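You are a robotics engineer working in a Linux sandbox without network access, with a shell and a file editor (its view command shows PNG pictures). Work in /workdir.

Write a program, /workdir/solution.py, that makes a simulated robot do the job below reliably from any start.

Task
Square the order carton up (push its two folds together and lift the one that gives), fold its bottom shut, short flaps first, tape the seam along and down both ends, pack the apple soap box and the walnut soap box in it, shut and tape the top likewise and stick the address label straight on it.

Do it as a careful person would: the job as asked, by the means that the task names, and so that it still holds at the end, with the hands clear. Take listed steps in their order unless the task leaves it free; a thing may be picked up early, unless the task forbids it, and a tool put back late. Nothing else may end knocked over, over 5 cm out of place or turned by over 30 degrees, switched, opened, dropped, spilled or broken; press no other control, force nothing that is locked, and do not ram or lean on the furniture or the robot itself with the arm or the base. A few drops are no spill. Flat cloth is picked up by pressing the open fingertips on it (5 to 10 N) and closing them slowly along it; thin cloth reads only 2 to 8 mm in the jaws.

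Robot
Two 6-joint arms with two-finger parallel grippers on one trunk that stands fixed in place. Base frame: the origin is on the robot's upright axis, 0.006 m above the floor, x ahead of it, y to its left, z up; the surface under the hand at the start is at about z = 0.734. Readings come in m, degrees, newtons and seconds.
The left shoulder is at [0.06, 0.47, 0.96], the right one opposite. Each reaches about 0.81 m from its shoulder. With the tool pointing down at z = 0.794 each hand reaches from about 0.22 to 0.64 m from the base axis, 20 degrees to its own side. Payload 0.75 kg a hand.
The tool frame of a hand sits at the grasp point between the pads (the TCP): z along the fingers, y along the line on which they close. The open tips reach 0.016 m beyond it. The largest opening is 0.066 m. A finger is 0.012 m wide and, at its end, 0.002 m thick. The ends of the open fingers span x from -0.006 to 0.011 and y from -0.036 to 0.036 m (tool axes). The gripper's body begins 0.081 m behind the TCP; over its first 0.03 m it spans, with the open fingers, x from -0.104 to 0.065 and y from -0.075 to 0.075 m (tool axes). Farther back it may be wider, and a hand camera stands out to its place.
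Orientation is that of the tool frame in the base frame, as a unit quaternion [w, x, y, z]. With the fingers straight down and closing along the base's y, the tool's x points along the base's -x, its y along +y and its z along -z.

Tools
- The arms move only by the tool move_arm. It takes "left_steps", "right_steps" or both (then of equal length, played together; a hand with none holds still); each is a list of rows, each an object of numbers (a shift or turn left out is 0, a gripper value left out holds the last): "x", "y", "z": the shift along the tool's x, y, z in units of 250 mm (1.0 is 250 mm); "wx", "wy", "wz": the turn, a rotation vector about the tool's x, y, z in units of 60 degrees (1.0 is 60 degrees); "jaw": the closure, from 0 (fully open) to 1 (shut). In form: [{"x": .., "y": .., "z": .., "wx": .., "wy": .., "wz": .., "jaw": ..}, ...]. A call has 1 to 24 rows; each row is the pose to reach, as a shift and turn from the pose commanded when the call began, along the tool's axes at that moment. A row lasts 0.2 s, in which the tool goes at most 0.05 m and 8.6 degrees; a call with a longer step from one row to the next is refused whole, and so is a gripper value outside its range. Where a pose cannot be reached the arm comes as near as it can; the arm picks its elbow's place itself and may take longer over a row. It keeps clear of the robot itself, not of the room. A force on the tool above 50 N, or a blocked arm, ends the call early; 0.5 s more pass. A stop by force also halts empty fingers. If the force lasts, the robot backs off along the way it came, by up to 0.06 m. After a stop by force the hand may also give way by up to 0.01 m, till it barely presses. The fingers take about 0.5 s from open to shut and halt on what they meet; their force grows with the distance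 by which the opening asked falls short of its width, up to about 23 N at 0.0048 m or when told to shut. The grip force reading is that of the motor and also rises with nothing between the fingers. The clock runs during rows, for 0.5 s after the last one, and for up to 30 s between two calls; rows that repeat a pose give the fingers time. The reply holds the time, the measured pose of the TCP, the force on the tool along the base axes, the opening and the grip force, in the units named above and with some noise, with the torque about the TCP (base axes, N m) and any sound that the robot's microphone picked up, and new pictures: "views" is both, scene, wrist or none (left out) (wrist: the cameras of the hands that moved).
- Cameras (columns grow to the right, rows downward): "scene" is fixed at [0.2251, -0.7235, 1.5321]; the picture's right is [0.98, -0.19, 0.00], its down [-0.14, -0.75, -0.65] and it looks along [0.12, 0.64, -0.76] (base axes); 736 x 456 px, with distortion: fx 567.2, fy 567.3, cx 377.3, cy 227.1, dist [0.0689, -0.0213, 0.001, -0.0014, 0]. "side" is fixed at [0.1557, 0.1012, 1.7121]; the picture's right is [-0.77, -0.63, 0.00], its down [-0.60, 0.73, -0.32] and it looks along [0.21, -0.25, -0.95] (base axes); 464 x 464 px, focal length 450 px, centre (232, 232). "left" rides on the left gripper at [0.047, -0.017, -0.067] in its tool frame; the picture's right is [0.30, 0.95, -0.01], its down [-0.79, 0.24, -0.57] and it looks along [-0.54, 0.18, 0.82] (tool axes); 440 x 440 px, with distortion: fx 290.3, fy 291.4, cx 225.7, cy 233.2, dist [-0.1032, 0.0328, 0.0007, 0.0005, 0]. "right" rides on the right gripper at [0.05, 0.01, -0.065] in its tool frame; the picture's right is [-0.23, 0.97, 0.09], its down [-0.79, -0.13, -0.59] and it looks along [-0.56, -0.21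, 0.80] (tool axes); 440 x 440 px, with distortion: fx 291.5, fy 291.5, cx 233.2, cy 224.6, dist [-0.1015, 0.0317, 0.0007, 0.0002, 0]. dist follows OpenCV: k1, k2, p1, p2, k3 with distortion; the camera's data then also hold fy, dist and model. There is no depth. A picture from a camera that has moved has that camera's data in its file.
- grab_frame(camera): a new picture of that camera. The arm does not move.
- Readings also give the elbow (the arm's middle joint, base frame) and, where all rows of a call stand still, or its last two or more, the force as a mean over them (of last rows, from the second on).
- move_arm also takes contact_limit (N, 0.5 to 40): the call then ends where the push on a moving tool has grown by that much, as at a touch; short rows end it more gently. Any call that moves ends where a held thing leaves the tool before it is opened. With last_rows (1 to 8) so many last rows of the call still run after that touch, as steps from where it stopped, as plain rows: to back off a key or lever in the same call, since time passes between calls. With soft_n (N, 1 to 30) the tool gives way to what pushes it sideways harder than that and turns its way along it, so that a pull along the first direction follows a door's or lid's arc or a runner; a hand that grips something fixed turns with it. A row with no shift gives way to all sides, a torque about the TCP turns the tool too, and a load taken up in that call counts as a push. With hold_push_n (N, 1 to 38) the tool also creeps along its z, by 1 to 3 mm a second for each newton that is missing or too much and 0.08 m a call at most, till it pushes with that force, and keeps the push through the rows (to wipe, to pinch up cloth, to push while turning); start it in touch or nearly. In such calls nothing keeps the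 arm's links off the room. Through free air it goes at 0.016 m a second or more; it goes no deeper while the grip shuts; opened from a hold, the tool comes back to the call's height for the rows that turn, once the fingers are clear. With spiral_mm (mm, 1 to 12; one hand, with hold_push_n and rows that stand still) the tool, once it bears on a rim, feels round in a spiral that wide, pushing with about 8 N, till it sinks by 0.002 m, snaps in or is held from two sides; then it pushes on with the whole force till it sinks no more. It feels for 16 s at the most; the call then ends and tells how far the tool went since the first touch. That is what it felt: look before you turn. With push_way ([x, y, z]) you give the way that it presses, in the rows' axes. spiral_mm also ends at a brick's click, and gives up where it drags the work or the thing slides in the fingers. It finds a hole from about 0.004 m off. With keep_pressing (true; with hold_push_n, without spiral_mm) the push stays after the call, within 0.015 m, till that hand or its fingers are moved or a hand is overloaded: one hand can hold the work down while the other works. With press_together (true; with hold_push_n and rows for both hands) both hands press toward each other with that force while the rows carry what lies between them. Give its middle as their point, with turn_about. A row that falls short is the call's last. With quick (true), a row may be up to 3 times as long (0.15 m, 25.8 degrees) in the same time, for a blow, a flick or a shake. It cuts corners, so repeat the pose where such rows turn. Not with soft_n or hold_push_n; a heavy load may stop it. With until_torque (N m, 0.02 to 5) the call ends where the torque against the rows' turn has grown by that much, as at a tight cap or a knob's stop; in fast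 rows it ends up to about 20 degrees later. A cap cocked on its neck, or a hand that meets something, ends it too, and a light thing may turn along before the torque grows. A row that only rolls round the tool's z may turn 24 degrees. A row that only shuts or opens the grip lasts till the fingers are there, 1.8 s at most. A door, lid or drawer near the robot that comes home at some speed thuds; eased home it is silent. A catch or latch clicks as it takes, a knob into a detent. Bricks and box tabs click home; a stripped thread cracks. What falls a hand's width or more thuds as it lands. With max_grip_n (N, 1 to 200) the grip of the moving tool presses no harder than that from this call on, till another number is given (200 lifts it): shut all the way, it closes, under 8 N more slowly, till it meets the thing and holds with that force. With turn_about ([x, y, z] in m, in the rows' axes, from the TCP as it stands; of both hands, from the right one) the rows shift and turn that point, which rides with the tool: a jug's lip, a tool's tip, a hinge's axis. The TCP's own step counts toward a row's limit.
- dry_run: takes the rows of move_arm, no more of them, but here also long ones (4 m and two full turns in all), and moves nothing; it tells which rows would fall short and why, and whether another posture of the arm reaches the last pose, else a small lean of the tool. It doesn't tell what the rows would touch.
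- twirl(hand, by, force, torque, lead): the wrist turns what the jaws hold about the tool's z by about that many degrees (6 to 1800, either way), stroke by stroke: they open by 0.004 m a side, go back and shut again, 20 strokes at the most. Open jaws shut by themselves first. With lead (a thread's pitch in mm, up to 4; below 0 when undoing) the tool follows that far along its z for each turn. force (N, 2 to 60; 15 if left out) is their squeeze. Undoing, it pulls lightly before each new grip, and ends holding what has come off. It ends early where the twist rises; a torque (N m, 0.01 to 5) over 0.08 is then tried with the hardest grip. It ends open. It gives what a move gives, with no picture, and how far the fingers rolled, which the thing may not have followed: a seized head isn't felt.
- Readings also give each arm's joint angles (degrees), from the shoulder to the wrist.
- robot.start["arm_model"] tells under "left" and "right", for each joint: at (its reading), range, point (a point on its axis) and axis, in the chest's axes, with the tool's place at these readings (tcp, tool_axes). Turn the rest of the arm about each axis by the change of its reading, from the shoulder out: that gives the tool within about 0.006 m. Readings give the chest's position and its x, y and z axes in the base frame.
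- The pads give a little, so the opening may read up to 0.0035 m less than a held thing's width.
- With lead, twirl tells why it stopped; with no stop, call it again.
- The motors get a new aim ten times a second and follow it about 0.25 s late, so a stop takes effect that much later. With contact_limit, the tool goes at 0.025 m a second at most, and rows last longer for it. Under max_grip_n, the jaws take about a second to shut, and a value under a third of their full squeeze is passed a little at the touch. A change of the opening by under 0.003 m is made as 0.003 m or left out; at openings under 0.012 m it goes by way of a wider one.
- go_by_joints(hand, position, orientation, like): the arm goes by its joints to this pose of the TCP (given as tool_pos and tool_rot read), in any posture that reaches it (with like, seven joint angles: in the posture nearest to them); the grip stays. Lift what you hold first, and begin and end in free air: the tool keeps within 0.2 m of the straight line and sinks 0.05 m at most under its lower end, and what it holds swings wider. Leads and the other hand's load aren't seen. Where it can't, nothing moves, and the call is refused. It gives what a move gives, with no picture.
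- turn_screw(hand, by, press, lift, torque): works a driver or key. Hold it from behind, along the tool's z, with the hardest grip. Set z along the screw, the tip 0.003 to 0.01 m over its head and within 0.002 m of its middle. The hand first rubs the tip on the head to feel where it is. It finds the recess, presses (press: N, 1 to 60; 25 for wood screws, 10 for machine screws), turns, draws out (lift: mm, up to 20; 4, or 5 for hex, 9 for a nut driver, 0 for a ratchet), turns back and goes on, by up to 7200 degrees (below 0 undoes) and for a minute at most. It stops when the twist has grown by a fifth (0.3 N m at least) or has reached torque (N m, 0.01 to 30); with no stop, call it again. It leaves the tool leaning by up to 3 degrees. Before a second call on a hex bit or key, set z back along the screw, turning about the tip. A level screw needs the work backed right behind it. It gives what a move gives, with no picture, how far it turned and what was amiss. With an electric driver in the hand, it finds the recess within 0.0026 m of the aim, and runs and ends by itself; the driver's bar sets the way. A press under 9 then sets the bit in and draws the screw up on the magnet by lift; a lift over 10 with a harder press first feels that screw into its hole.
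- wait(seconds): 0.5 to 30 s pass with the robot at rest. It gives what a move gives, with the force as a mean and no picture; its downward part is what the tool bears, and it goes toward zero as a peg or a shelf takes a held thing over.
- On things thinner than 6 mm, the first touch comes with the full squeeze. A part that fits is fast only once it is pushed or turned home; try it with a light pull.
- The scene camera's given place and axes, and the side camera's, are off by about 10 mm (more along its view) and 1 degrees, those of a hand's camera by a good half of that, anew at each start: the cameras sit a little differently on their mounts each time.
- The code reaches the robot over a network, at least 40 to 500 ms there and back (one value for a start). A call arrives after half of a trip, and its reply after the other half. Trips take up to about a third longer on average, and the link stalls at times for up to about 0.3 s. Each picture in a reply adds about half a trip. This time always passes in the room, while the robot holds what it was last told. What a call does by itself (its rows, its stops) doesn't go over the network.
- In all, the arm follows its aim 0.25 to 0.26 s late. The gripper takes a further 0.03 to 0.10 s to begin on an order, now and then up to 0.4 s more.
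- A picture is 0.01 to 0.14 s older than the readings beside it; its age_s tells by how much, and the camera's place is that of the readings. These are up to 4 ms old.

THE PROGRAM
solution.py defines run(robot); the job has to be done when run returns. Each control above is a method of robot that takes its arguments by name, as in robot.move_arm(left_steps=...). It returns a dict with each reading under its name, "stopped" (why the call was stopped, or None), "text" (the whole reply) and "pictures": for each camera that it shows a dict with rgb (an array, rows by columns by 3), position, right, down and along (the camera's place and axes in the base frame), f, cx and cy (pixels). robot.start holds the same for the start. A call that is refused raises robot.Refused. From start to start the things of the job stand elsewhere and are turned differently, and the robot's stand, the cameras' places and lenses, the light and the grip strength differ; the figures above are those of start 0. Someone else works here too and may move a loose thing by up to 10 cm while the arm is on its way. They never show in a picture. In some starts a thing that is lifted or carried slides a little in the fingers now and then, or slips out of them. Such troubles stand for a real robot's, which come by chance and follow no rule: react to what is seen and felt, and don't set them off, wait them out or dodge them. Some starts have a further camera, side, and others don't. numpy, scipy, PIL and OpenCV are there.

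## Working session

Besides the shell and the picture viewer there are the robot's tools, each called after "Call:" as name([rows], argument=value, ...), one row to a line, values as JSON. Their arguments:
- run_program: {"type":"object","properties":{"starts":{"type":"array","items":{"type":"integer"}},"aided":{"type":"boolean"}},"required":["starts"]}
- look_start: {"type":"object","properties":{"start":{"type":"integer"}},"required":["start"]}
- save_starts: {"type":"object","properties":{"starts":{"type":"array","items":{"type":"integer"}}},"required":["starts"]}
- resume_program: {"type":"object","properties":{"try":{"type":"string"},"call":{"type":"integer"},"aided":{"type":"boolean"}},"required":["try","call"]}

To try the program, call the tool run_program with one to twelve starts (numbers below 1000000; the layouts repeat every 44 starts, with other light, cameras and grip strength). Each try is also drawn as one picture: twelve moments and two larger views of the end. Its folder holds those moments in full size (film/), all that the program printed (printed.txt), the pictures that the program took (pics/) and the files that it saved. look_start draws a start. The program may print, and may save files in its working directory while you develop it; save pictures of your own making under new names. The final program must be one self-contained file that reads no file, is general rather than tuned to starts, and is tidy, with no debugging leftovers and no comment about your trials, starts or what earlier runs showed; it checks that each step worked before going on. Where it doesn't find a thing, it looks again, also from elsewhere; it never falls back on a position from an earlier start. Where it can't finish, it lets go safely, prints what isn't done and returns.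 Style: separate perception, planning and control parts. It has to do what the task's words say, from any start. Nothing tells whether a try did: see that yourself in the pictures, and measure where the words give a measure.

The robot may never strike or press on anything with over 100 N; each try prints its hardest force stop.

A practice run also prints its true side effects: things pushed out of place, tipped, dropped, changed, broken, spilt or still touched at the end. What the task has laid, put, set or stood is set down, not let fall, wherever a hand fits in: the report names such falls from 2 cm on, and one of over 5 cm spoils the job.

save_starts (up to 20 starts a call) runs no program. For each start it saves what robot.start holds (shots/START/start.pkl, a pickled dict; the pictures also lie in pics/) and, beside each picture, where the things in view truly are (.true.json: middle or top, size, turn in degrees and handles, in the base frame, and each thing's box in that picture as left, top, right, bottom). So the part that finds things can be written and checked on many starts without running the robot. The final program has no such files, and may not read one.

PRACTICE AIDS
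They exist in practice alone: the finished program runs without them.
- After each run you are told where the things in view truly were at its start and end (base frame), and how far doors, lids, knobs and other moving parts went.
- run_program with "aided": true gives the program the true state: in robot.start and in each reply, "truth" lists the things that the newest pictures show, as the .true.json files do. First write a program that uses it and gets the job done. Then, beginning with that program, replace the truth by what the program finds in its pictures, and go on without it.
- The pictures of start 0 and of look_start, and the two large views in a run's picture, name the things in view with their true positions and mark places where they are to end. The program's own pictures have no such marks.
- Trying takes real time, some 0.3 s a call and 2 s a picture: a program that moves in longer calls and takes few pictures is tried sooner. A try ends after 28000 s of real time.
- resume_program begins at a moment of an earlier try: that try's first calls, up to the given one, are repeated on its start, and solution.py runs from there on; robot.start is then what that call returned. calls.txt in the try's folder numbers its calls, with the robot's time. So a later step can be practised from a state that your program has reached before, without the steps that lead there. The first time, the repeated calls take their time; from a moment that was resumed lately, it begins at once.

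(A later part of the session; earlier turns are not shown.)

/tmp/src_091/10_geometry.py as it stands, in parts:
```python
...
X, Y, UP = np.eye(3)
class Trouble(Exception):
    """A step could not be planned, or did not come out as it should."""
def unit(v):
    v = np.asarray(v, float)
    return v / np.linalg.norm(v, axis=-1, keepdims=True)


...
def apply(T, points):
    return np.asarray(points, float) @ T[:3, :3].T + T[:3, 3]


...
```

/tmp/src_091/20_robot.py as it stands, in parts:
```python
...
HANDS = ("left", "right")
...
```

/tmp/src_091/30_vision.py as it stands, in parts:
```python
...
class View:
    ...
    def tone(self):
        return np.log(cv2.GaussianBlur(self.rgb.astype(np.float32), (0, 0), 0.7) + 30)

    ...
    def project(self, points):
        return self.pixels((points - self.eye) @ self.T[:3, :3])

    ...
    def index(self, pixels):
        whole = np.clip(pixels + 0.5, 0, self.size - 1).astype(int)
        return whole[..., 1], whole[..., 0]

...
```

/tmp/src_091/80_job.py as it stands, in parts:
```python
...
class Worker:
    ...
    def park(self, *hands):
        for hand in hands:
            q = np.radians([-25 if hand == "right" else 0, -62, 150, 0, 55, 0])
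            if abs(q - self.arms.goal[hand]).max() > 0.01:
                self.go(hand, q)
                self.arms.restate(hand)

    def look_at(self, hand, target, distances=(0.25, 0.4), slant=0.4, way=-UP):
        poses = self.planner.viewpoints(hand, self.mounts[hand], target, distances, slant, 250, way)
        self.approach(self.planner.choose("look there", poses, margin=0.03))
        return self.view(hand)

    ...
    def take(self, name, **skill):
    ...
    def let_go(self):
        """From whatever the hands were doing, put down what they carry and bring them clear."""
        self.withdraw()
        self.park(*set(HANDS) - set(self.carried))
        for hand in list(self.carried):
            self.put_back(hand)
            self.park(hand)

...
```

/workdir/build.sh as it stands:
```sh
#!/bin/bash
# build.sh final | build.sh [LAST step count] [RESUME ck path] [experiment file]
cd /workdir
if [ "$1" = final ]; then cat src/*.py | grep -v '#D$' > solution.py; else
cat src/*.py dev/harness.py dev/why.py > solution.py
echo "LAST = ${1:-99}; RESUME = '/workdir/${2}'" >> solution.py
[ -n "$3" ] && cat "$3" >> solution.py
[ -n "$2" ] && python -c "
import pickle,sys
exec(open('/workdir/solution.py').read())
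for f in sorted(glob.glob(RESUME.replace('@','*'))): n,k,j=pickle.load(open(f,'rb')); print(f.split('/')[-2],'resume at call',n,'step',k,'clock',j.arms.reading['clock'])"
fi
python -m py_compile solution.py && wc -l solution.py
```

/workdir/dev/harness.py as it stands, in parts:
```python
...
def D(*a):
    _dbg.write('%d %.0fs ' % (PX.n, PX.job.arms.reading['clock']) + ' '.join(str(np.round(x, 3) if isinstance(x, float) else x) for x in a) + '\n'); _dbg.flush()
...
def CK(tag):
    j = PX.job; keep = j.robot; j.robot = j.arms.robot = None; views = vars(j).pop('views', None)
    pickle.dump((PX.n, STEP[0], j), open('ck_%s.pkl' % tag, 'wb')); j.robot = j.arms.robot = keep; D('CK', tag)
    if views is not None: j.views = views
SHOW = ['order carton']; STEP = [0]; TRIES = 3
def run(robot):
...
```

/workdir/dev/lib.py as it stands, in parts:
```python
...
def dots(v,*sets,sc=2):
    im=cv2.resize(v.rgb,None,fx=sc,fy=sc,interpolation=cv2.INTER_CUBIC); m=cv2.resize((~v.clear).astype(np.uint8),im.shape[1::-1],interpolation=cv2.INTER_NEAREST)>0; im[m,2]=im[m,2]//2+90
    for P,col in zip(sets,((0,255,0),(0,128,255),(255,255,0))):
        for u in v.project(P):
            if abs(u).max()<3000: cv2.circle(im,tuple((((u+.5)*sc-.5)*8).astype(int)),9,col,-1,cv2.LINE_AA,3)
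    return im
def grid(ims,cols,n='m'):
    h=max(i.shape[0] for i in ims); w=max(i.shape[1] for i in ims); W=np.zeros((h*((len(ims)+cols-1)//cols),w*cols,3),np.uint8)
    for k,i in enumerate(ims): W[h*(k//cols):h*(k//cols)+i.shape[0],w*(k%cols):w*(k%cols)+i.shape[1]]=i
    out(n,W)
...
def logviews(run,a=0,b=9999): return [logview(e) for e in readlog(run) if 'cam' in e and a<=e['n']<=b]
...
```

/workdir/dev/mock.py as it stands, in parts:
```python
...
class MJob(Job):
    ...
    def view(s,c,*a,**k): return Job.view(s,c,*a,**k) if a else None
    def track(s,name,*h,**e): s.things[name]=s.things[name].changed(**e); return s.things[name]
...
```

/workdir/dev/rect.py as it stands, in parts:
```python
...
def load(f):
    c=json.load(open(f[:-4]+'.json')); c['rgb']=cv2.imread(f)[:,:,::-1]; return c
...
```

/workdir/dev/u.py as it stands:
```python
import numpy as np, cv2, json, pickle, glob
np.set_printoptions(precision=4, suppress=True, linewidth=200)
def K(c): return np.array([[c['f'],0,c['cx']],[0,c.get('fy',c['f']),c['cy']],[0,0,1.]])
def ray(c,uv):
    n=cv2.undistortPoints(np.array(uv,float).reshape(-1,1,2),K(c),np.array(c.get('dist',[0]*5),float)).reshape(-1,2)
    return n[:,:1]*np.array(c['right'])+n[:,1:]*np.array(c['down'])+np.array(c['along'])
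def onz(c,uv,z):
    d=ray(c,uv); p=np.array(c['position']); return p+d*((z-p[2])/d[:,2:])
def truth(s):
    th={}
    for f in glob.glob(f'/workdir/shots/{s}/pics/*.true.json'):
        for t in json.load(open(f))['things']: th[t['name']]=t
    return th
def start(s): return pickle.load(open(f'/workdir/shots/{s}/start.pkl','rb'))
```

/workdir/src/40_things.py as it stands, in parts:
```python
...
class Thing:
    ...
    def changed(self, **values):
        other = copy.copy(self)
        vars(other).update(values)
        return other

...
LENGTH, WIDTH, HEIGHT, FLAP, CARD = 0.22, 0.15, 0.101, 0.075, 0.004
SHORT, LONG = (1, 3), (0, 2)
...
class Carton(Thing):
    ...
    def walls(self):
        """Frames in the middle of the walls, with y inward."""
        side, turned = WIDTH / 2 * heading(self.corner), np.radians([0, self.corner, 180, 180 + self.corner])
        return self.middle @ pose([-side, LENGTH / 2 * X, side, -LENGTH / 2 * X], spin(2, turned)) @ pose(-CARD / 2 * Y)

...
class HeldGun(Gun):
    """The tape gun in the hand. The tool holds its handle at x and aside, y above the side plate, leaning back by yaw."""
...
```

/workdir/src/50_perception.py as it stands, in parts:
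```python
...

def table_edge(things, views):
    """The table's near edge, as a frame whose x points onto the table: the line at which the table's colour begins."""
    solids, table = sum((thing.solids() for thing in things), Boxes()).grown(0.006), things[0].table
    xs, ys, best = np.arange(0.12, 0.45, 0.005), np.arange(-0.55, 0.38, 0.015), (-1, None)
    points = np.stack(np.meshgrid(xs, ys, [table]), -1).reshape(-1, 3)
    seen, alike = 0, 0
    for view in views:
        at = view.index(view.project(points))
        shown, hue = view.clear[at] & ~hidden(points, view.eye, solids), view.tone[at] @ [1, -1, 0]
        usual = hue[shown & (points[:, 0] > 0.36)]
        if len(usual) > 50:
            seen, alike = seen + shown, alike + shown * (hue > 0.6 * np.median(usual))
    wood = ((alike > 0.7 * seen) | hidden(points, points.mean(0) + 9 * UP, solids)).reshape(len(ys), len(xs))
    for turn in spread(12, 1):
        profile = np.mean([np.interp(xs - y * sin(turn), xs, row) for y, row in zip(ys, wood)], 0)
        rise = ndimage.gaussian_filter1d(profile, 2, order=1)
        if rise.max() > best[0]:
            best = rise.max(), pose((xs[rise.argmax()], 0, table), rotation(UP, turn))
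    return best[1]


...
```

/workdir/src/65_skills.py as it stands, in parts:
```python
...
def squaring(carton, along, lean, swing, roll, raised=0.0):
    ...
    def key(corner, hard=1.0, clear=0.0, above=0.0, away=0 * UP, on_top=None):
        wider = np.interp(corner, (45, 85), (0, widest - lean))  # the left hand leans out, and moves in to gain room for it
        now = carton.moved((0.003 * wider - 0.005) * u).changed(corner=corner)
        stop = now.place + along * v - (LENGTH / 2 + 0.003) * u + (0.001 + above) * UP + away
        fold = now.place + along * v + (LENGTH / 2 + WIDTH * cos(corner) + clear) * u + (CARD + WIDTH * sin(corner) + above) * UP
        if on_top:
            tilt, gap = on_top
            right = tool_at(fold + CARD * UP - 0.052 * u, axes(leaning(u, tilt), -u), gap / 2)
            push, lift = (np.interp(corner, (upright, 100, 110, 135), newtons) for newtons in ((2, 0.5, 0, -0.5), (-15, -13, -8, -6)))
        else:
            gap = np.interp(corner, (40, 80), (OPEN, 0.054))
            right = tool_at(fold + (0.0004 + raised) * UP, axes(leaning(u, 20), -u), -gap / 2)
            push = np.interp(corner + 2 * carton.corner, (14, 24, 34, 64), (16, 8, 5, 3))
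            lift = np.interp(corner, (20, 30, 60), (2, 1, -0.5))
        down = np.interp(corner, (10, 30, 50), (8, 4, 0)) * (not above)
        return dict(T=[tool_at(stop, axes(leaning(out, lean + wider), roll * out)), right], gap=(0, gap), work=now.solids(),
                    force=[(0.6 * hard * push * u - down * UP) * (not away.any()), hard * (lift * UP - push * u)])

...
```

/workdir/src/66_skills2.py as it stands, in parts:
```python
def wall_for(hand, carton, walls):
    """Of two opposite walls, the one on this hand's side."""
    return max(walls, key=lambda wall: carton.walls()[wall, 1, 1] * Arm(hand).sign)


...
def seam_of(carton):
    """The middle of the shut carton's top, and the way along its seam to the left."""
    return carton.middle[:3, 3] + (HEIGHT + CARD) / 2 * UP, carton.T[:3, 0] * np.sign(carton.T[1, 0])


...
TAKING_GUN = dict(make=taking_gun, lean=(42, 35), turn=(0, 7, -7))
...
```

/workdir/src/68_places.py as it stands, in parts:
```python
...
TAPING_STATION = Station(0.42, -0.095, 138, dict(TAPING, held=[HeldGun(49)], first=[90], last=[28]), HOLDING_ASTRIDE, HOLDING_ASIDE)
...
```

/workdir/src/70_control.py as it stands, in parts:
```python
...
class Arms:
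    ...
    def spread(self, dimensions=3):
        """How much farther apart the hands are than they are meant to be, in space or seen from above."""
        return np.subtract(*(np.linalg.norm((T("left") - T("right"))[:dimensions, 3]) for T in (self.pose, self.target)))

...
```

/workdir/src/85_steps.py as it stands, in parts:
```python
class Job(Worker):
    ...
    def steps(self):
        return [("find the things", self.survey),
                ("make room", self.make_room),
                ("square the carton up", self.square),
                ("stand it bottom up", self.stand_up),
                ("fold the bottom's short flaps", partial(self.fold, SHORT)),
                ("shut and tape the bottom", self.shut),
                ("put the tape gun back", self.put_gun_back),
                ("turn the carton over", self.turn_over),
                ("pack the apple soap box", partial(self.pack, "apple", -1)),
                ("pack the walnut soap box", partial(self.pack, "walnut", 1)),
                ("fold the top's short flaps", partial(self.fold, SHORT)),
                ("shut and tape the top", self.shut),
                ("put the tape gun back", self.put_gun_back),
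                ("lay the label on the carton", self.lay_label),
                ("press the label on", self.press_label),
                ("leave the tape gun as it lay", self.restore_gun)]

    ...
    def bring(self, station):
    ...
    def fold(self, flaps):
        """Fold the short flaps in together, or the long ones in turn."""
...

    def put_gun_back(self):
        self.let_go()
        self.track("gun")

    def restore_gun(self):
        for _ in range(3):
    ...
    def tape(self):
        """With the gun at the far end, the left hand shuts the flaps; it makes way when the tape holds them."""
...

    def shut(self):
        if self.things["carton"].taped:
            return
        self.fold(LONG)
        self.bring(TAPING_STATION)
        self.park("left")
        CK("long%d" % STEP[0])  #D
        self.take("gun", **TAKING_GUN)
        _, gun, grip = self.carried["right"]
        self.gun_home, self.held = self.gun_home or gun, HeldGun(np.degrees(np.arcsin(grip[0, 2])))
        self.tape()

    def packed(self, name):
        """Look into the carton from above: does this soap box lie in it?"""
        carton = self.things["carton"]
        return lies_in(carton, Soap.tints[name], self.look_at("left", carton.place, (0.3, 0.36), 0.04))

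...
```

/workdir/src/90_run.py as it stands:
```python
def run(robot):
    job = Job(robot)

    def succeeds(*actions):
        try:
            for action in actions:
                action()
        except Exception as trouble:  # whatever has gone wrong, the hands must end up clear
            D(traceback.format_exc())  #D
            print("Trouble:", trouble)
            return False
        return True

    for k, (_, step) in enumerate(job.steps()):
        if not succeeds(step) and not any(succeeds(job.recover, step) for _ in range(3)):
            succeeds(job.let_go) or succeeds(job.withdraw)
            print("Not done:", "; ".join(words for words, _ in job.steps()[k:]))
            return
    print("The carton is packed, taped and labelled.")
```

```bash
cd /workdir && tail -15 runs/097_start50/solution.py; cat runs/097_start50/dbg.txt | tail; cat dev/lib.py; cat dev/p.sh; cat dev/e.sh
```

```text
    except Trouble:
        for q in (s.arms.goal[hand], goal):
            b = s.arms.models[hand].boxes(q, gap, load=s.arms.load[hand]); obs = {n: t.solids() for n, t in s.things.items()}; obs.update(stand=STAND, other=s.arms.boxes(OTHER[hand]))
            D('WHY route', np.degrees(q).round(), str({n: round(float(b.clearance(o)), 3) for n, o in obs.items() if b.clearance(o) < .04}))
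        if os.environ.get('WHY'): pickle.dump((s, hand, goal, gap), open('/tmp/route.pkl', 'wb'))
        raise
Planner.route = route
LAST = 0; RESUME = '/workdir/runs/094_start@/ck_16.pkl'
def experiment(job):
    c = job.things['carton']; top, ahead = seam_of(c)
    for hand, s in (('left', 1), ('right', -1)):
        for side in (0.3, -0.5):
            try: job.look_at(hand, top + s * 0.114 * ahead - 0.03 * UP, (0.14, 0.2), 0.2, unit(-s * ahead - 0.8 * UP + side * np.cross(UP, ahead)))
            except Trouble: pass
        job.park(hand)
import os; os.environ["OMP_NUM_THREADS"]=os.environ["OPENBLAS_NUM_THREADS"]="1"
import sys,glob; sys.path.insert(0,'/workdir/dev')
import pickle,json,time
from u import truth,start
for f in sorted(glob.glob('/workdir/src/*.py')): exec(compile(open(f).read(),f,'exec'))
np.set_printoptions(precision=4, suppress=True, linewidth=220)
def out(n,im): cv2.imwrite('/workdir/pics/'+n+'.png',im[:,:,::-1])
def mkview(cam,pic,rd): return View(cam,pic,{h:np.radians(np.delete(rd[h+'_joint angles'],2)) for h in HANDS},{h:rd[h+'_finger_gap'] for h in HANDS})
def dots(v,*sets,sc=2):
    im=cv2.resize(v.rgb,None,fx=sc,fy=sc,interpolation=cv2.INTER_CUBIC); m=cv2.resize((~v.clear).astype(np.uint8),im.shape[1::-1],interpolation=cv2.INTER_NEAREST)>0; im[m,2]=im[m,2]//2+90
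    for P,col in zip(sets,((0,255,0),(0,128,255),(255,255,0))):
        for u in v.project(P):
            if abs(u).max()<3000: cv2.circle(im,tuple((((u+.5)*sc-.5)*8).astype(int)),9,col,-1,cv2.LINE_AA,3)
    return im
def grid(ims,cols,n='m'):
    h=max(i.shape[0] for i in ims); w=max(i.shape[1] for i in ims); W=np.zeros((h*((len(ims)+cols-1)//cols),w*cols,3),np.uint8)
    for k,i in enumerate(ims): W[h*(k//cols):h*(k//cols)+i.shape[0],w*(k%cols):w*(k%cols)+i.shape[1]]=i
    out(n,W)
def readlog(run):
    L=[]
    with open(glob.glob(f'/workdir/runs/{run}*/log.pkl')[0] if '_' not in str(run) else f'/workdir/runs/{run}/log.pkl','rb') as f:
        while True:
            try: L.append(pickle.load(f))
            except EOFError: return L
def logview(e,x=None):
    cal=Calibration(e['cams']); cal.seats=e.get('seats') or cal.seats; cal.adopt(e['cal'] if x is None else x); v=mkview(e['cam'],dict(e['pic'],rgb=cv2.imdecode(e['pic']['rgb'],1)),e['read']); v.n=e['n']
    v.truth={t['name'].replace('order carton ',''):t for t in e['truth'] or []}; v.cal=cal; v.things={}; v.force=e['force']
    for n,(c,d) in e['things'].items(): t=v.things[n]=object.__new__(globals()[c]); vars(t).update(d)
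    return cal.prepare(v)
def logviews(run,a=0,b=9999): return [logview(e) for e in readlog(run) if 'cam' in e and a<=e['n']<=b]
def over(v,*things,size=400,pad=25):
    im=v.rgb.copy(); im[~v.clear,2]=im[~v.clear,2]//2+70; P=np.vstack([t.outline().points[v.sees(t.outline(),t.solids())] for t in things]); u=v.project(P)
    lo,hi=np.clip(u.min(0)-pad,0,v.size-60).astype(int),np.clip(u.max(0)+pad,60,v.size).astype(int); sc=size/(hi-lo).max()
    im=cv2.warpAffine(im,np.array([[sc,0,-sc*lo[0]],[0,sc,-sc*lo[1]]]),(size,size),flags=cv2.INTER_CUBIC)
    for p in (u-lo)*sc:
        if abs(p).max()<3000: cv2.circle(im,tuple((p*8).astype(int)),7,(0,255,0),-1,cv2.LINE_AA,3)
    return im
import types; sys.modules['sol']=sys.modules[__name__]
exec(open('/workdir/dev/why.py').read())
def D(*a): print(*a)
def loadck(p): return pickle.load(open(glob.glob('/workdir/runs/'+p.replace('/','*/ck_')+'.pkl')[0],'rb'))[2]
def state(s,k=None):
    import mock,__main__; __main__.MJob=mock.MJob
    return pickle.load(open(f'/tmp/mock_{s}_{k}.pkl' if k else f'/tmp/fail_{s}.pkl','rb'))
def truegun(t,guess):
    from scipy.optimize import least_squares
    H=np.array([-.0935,-.0173,0.]); c=np.array(t['centre']); h=np.array(t['handles'][0])
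    def res(r):
        R=guess[:3,:3]@Rotation.from_rotvec(r).as_matrix()
        return np.r_[(c+R@H-h)*1e3/.4,(np.degrees(np.arccos(R[2,2]))-t.get('tilt',0))/.3,np.hypot(*R[:2,0])*wrap(azimuth(R[:,0])-t['yaw'])/.3,r]
    R=guess[:3,:3]@Rotation.from_rotvec(least_squares(res,np.zeros(3)).x).as_matrix()
    return pose(c-R@[0,0,.029],R)
#!/bin/bash
cd /workdir/dev && python -c "from lib import *; exec(sys.stdin.read())"
#!/bin/bash
cd /workdir/dev && python -c "from sub import *; import sys; exec(sys.stdin.read())"
```

```bash
cd /workdir && dev/p.sh <<'EOF'
vs=logviews('097_start50')
ims=[]
for v in vs:
    if v.name not in HANDS: continue
    c=v.things['carton']; top,ahead=seam_of(c); out_=ahead*(1 if v.name=='left' else -1); side=np.cross(UP,out_)
    P=top+0.114*out_+spread(0.066,0.006)[None,:,None]*side-np.arange(0.008,0.06,0.008)[:,None,None]*UP
    t=v.tone[v.index(v.project(P))]
    print(v.name,v.n); print(((t[...,2]-t[...,0])*100).round().astype(int)); print(v.clear[v.index(v.project(P))].mean())
    ims.append(dots(v,P.reshape(-1,3),sc=1))
grid(ims,2)
EOF
```

```text
left 715
[[ -85  -87  -86  -86  -84  -81  -84  -97 -170 -168 -169 -170 -169 -170 -170 -102  -82  -82  -82  -83  -83  -81  -81]
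 [ -88  -90  -91  -90  -88  -88  -87  -96 -168 -169 -170 -169 -170 -170 -170 -107  -85  -85  -86  -86  -86  -85  -85]
 [ -92  -92  -91  -90  -88  -88  -87 -106 -169 -168 -170 -169 -168 -170 -170 -108  -85  -85  -87  -86  -87  -88  -86]
 [ -91  -93  -92  -90  -89  -89  -89  -97 -168 -169 -168 -169 -170 -170 -169 -108  -86  -87  -87  -88  -86  -86  -86]
 [ -94  -92  -92  -89  -88  -88  -88  -98 -169 -169 -169 -169 -168 -169 -168 -121  -87  -87  -87  -86  -86  -85  -85]
 [ -88  -90  -90  -89  -88  -90  -88  -99 -168 -169 -167 -168 -169 -168 -170 -119  -86  -86  -87  -86  -86  -86  -82]
 [ -89  -89  -90  -89  -89  -89  -89  -95 -169 -169 -169 -169 -169 -169 -169 -131  -86  -86  -86  -86  -85  -86  -84]]
1.0
left 717
[[-132 -125 -116 -109 -102  -97  -97  -97 -175 -174 -175 -178 -180 -181 -183 -130  -83  -84  -84  -86  -86  -85  -84]
 [-124 -119 -111 -104 -101  -97  -96 -101 -178 -177 -179 -179 -181 -183 -183 -125  -87  -87  -87  -89  -89  -88  -87]
 [-114 -111 -105 -100  -97  -94  -92  -96 -181 -180 -177 -180 -180 -180 -181 -133  -87  -87  -89  -89  -88  -89  -87]
 [-110 -107 -102  -98  -96  -94  -92  -93 -180 -179 -178 -179 -180 -181 -179 -131  -87  -88  -89  -88  -88  -88  -86]
 [-108 -107 -102  -99  -96  -95  -92  -95 -179 -178 -178 -178 -181 -180 -179 -128  -89  -89  -89  -89  -87  -87  -86]
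 [-108 -109 -107  -99  -98  -95  -93  -96 -180 -179 -179 -180 -180 -178 -176 -126  -89  -89  -87  -89  -88  -88  -85]
 [-108 -109 -106 -100  -95  -93  -92  -93 -180 -179 -180 -178 -178 -178 -175 -139  -88  -89  -88  -88  -87  -87  -86]]
1.0
right 721
[[ -70  -69  -69  -69  -71  -70  -72  -98 -131 -129 -126 -124 -125 -121 -121  -74  -70  -68  -71  -71  -70  -71  -72]
 [ -73  -73  -75  -75  -73  -74  -75 -104 -138 -134 -133 -130 -131 -129 -128  -73  -74  -74  -72  -73  -72  -74  -75]
 [ -74  -75  -75  -73  -75  -75  -74 -104 -140 -140 -139 -136 -138 -138 -135  -75  -73  -76  -73  -74  -73  -76  -75]
 [ -76  -75  -78  -75  -77  -75  -76 -106 -139 -141 -140 -143 -141 -139 -141  -78  -75  -75  -75  -73  -75  -76  -75]
 [ -76  -76  -77  -75  -76  -75  -77  -95 -139 -138 -139 -140 -140 -139 -139  -77  -74  -75  -75  -75  -73  -75  -73]
 [ -78  -78  -80  -79  -79  -78  -77 -118 -145 -144 -146 -144 -148 -145 -146  -77  -76  -76  -77  -75  -75  -75  -77]
 [ -80  -81  -80  -79  -78  -79  -76 -120 -147 -144 -143 -149 -146 -143 -145  -79  -74  -76  -75  -77  -76  -77  -75]]
1.0
right 723
[[ -74  -74  -73  -73  -74  -72  -74  -90 -109 -114 -111 -117 -114 -114 -113  -80  -71  -71  -70  -71  -72  -72  -73]
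 [ -76  -79  -77  -77  -76  -76  -77  -97 -122 -118 -121 -118 -117 -116 -113  -85  -75  -74  -72  -73  -75  -76  -75]
 [ -78  -77  -75  -76  -76  -77  -77 -106 -130 -129 -130 -127 -126 -124 -120  -85  -74  -74  -74  -75  -75  -75  -73]
 [ -79  -76  -78  -75  -78  -78  -79  -97 -138 -138 -139 -138 -136 -133 -133  -88  -74  -73  -74  -75  -76  -75  -76]
 [ -79  -79  -77  -77  -79  -80  -80  -97 -142 -143 -142 -142 -139 -139 -138  -83  -75  -75  -75  -76  -77  -75  -74]
 [ -78  -78  -78  -78  -79  -78  -79 -105 -147 -146 -152 -149 -149 -149 -145  -82  -77  -76  -76  -77  -76  -77  -74]
 [ -80  -78  -79  -79  -81  -79  -81 -102 -150 -149 -150 -146 -145 -149 -149  -86  -76  -76  -76  -76  -76  -79  -76]]
1.0
```

View /workdir/pics/m.png

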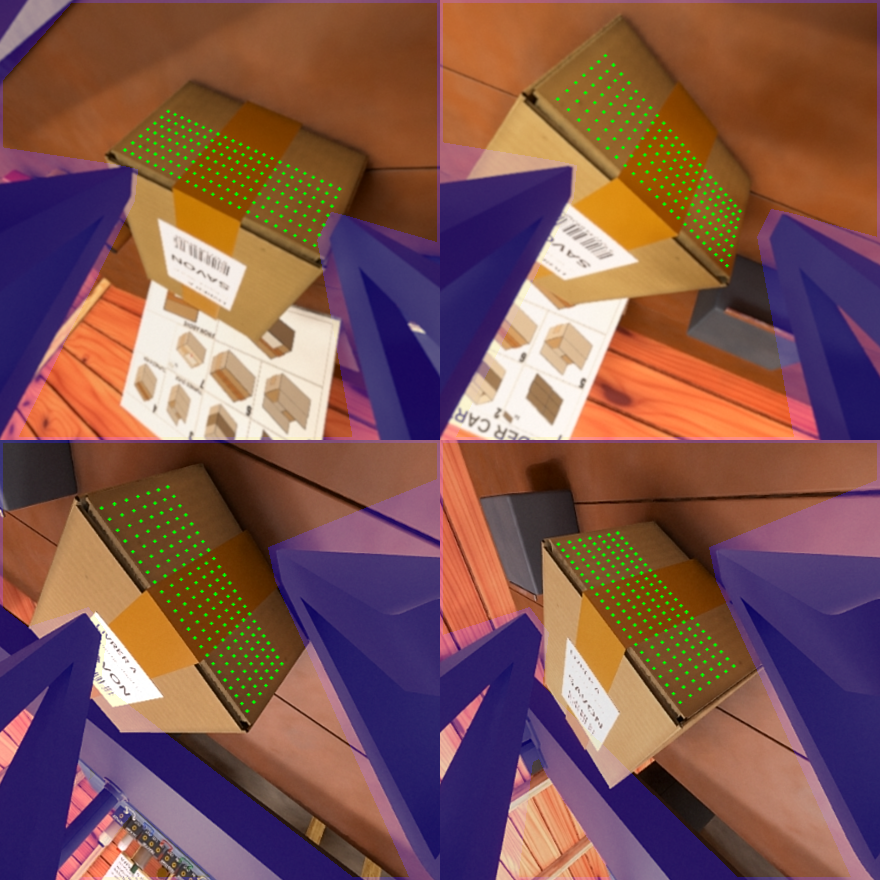

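```bash
cd /workdir && cp -r src /tmp/src_bak16 && dev/e.sh <<'EOF'
sub(50,'''def table_edge(things, views):''','''def shows_tape(wall, view):
    """Does the upper middle of an end wall, given by its frame, differ in colour from the bare card to either side?"""
    tones = []
    for places in ((-0.008, 0, 0.008), (-0.05, -0.04, 0.04, 0.05)):
        at = view.index(view.project(apply(wall, list(product(places, [-CARD / 2], (0.02, 0.024, 0.028, 0.032))))))
        if not view.clear[at].any():
            return False
        tones.append(np.median(view.tone[at][view.clear[at]], 0))
    D("  tape", view.name, tones[0] - tones[1])  #D
    return np.linalg.norm(tones[0] - tones[1]) > 0.13


def table_edge(things, views):''')
sub(85,'''                ("shut and tape the bottom", self.shut),
                ("put the tape gun back", self.put_gun_back),
''','''                ("shut and tape the bottom", self.shut),
''')
sub(85,'''                ("shut and tape the top", self.shut),
                ("put the tape gun back", self.put_gun_back),
''','''                ("shut and tape the top", self.shut),
''')
sub(85,'''    def put_gun_back(self):
        self.let_go()
        self.track("gun")

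''','')
cut(85,'    def shut(self):','    def packed(self','''    def sees_tape(self, hand):
        """The hand looks, from up to three places, whether the tape runs down the end wall on its side."""
        carton = self.things["carton"]
        wall = carton.walls()[wall_for(hand, carton, SHORT)]
        seen = any(shows_tape(wall, self.look_at(hand, apply(wall, 0.02 * UP), (0.16, 0.3), 0.25, unit(wall[:3, 1] - 0.8 * UP))) for _ in range(3))
        self.park(hand)
        return seen

    def shut(self):
        if not self.things["carton"].taped:
            self.fold(LONG)
            self.bring(TAPING_STATION)
            self.park("left")
            CK("long%d" % STEP[0])  #D
            self.take("gun", **TAKING_GUN)
            _, gun, grip = self.carried["right"]
            self.gun_home, self.held = self.gun_home or gun, HeldGun(np.degrees(np.arcsin(grip[0, 2])))
            self.tape()
            self.let_go()
            self.track("gun")
        if not all(map(self.sees_tape, HANDS)):
            self.things["carton"] = self.things["carton"].changed(taped=False)
            raise Trouble("the tape doesn't run down both ends")

''')
sub(90,'for _ in range(3))','for _ in range(5))')
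sub(65,'''        down = np.interp(corner, (10, 30, 50), (8, 4, 0)) * (not above)
''','''        down, back = np.interp(corner, (10, 30, 50), (8, 4, 0)) * (not above), np.interp(corner, (40, 50), (0.6, 1)) * push
''')
sub(65,'(0.6 * hard * push * u - down * UP)','(hard * back * u - down * UP)')
EOF
cat >> dev/mock_more.py <<'EOF'
lib.shows_tape=lambda *a:True
EOF
sed -i 's/TRIES = 3/TRIES = 6/' dev/harness.py
cat dev/mock.py; cat src/60_planning.py | sed -n '/def viewpoints/,/^    def [a-z]*(/p'
```

```text
from mockbot import *
from multiprocessing import Pool
import traceback,lib
LL=pickle.load(open('/workdir/dev/layouts.pkl','rb'))
class MJob(Job):
    def look(s,*h,**k): return []
    def view(s,c,*a,**k): return Job.view(s,c,*a,**k) if a else None
    def track(s,name,*h,**e): s.things[name]=s.things[name].changed(**e); return s.things[name]
    def survey(s):
        for n in SEARCHES: s.things[n]=SEARCHES[n][0].changed(**dict(zip(('x','y','yaw','table'),LL[s.s][n])))
        s.planner.table_edge=pose((min(t.solids().corners()[...,0].min() for t in s.things.values())-.01,0,0)); s.park(*HANDS)
exec(open('/workdir/dev/mock_more.py').read())
def one(a):
    s,first,last=a; L=[]; t0=time.time(); lib.D=lambda *x:L.append(' '.join(str(list(y.values()) if isinstance(y,dict) else np.round(y,2) if isinstance(y,(float,list,np.ndarray)) else y) for y in x))
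    if first:
        try: j=pickle.load(open(f'/tmp/mock_{s}_{first}.pkl','rb'))
        except FileNotFoundError: return f'{s} no state'
    else: j=MJob(Bot(s)); j.s=s
    j.carried=getattr(j,"carried",{})
    try:
        for k,(w,step) in list(enumerate(j.steps()))[first:last]:
            import os
            if os.path.exists(f'/tmp/mock_{s}_{k+1}.pkl'): os.remove(f'/tmp/mock_{s}_{k+1}.pkl')
            step(); pickle.dump(j,open(f'/tmp/mock_{s}_{k+1}.pkl','wb'))
    except Trouble as e: L.append('TROUBLE %d '%k+str(e)); pickle.dump(j,open(f'/tmp/fail_{s}.pkl','wb'))
    except Exception: L.append(traceback.format_exc())
    if os.environ.get('G'): L=[l for l in L if re.search(os.environ['G']+'|TROUBLE|Trace',l)]
    return f'{s:2d} {j.robot.d["clock"]:.0f}s cpu{time.time()-t0:.0f} '+' | '.join(L).replace("'","").replace('np.float64','')
if __name__=='__main__':
    import os; first,last=map(int,sys.argv[1:3])
    for r in Pool(2).imap(one,[(s,first,last) for s in (list(map(int,sys.argv[3:])) or range(40))]): print(r)
    def viewpoints(self, hand, mount, target, distances, slant=0.5, count=150, way=-UP):
        """Poses from which the hand's camera looks at the target, past its fingers and roughly this way."""
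        for _ in range(count):
            sight = unit(self.random.normal(0, slant, 3) * [1, 1, 0] + way)
            camera = pose(target - sight * self.random.uniform(*distances), axes(sight, heading(self.random.uniform(0, 360))))
            yield Motion(hand, camera @ pose(R=spin(0, -0.15)) @ inverse(mount), OPEN, cost=0.6 * np.linalg.norm(sight - way) / slant)
```

```bash
cd /workdir/dev && G=xxx timeout 560 python mock.py 3 6 2>&1 | awk '{printf "%s; ", $0}'
```

```text
 0 474s cpu14 ;  1 363s cpu15 ;  2 365s cpu15 ;  3 382s cpu15 ;  4 397s cpu15 ;  5 425s cpu15 ;  6 406s cpu15 ;  7 393s cpu16 ;  8 386s cpu15 ;  9 397s cpu16 ; 10 410s cpu15 ; 11 366s cpu15 ; 12 404s cpu20 ; 13 370s cpu15 ; 14 411s cpu15 ; 15 386s cpu14 ; 16 395s cpu16 ; 17 369s cpu13 ; 18 421s cpu15 ; 19 411s cpu15 ; 20 430s cpu16 ; 21 389s cpu16 ; 22 360s cpu15 ; 23 394s cpu15 ; 24 387s cpu15 ; 25 402s cpu23 ; 26 417s cpu15 ; 27 384s cpu15 ; 28 359s cpu15 ; 29 397s cpu15 ; 30 425s cpu15 ; 31 400s cpu15 ; 32 412s cpu15 ; 33 370s cpu15 ; 34 383s cpu15 ; 35 418s cpu15 ; 36 402s cpu15 ; 37 376s cpu15 ; 38 363s cpu15 ; 39 396s cpu22 ; 
```

Call:
save_starts(starts=[200,201,202,203,204,205,206,207,208,209,210,211,212,213,214,215,220,221,222,223])

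```text
shots/200: start.pkl, pics/000_scene.true.json, pics/000_right.true.json, pics/000_left.true.json, pics/000_side.true.json
shots/201: start.pkl, pics/000_scene.true.json, pics/000_right.true.json, pics/000_left.true.json, pics/000_side.true.json
shots/202: start.pkl, pics/000_scene.true.json, pics/000_right.true.json, pics/000_left.true.json, pics/000_side.true.json
shots/203: start.pkl, pics/000_scene.true.json, pics/000_right.true.json, pics/000_left.true.json, pics/000_side.true.json
shots/204: start.pkl, pics/000_scene.true.json, pics/000_right.true.json, pics/000_left.true.json, pics/000_side.true.json
shots/205: start.pkl, pics/000_scene.true.json, pics/000_right.true.json, pics/000_left.true.json, pics/000_side.true.json
shots/206: start.pkl, pics/000_scene.true.json, pics/000_right.true.json, pics/000_left.true.json, pics/000_side.true.json
shots/207: start.pkl, pics/000_scene.true.json, pics/000_right.true.json, pics/000_left.true.json, pics/000_side.true.json
shots/208: start.pkl, pics/000_scene.true.json, pics/000_right.true.json, pics/000_left.true.json, pics/000_side.true.json
shots/209: start.pkl, pics/000_scene.true.json, pics/000_right.true.json, pics/000_left.true.json, pics/000_side.true.json
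shots/210: start.pkl, pics/000_scene.true.json, pics/000_right.true.json, pics/000_left.true.json, pics/000_side.true.json
shots/211: start.pkl, pics/000_scene.true.json, pics/000_right.true.json, pics/000_left.true.json, pics/000_side.true.json
shots/212: start.pkl, pics/000_scene.true.json, pics/000_right.true.json, pics/000_left.true.json, pics/000_side.true.json
shots/213: start.pkl, pics/000_scene.true.json, pics/000_right.true.json, pics/000_left.true.json, pics/000_side.true.json
shots/214: start.pkl, pics/000_scene.true.json, pics/000_right.true.json, pics/000_left.true.json, pics/000_side.true.json
shots/215: start.pkl, pics/000_scene.true.json, pics/000_right.true.json, pics/000_left.true.json, pics/000_side.true.json
shots/220: start.pkl, pics/000_scene.true.json, pics/000_right.true.json, pics/000_left.true.json, pics/000_side.true.json
shots/221: start.pkl, pics/000_scene.true.json, pics/000_right.true.json, pics/000_left.true.json, pics/000_side.true.json
shots/222: start.pkl, pics/000_scene.true.json, pics/000_right.true.json, pics/000_left.true.json, pics/000_side.true.json
shots/223: start.pkl, pics/000_scene.true.json, pics/000_right.true.json, pics/000_left.true.json, pics/000_side.true.json
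```

```bash
cd /workdir && python - <<'EOF'
import json,glob,collections
C=collections.Counter()
for d in sorted(glob.glob('shots/*')):
    T={}
    for f in glob.glob(d+'/pics/*.true.json'):
        j=json.load(open(f)); j=j if isinstance(j,list) else j.get('things',j)
        for t in j: T[t['name']]=t
    for n in ('apple soap box','walnut soap box','red tape gun'):
        if n in T: C[n,tuple(round(x,2) for x in T[n]['size']),round(T[n].get('tilt',0)/5)]+=1
    C[tuple(sorted(n for n in T if 'order carton ' not in n))]+=1
for k,v in C.items(): print(v,k)
EOF
./build.sh; df -h /workdir | tail -1; free -m
```

```text
60 ('apple soap box', (0.08, 0.05, 0.03), 0)
60 ('walnut soap box', (0.08, 0.05, 0.03), 0)
29 ('address label', 'apple soap box', 'label feeder', 'order carton', 'walnut soap box')
9 ('red tape gun', (0.31, 0.12, 0.06), 0)
6 ('address label', 'apple soap box', 'carton leaflet', 'label feeder', 'order carton', 'red tape gun', 'walnut soap box')
16 ('address label', 'apple soap box', 'order carton', 'walnut soap box')
2 ('address label', 'apple soap box', 'carton leaflet', 'label feeder', 'order carton', 'walnut soap box')
3 ('address label', 'apple soap box', 'label feeder', 'order carton', 'red tape gun', 'walnut soap box')
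4 ('address label', 'apple soap box', 'label feeder', 'walnut soap box')
2817 solution.py
/dev/vda        252G   14G   68G  18% /
               total        used        free      shared  buff/cache   available
Mem:            3984         374        3247          13         618        3610
Swap:              0           0           0
```

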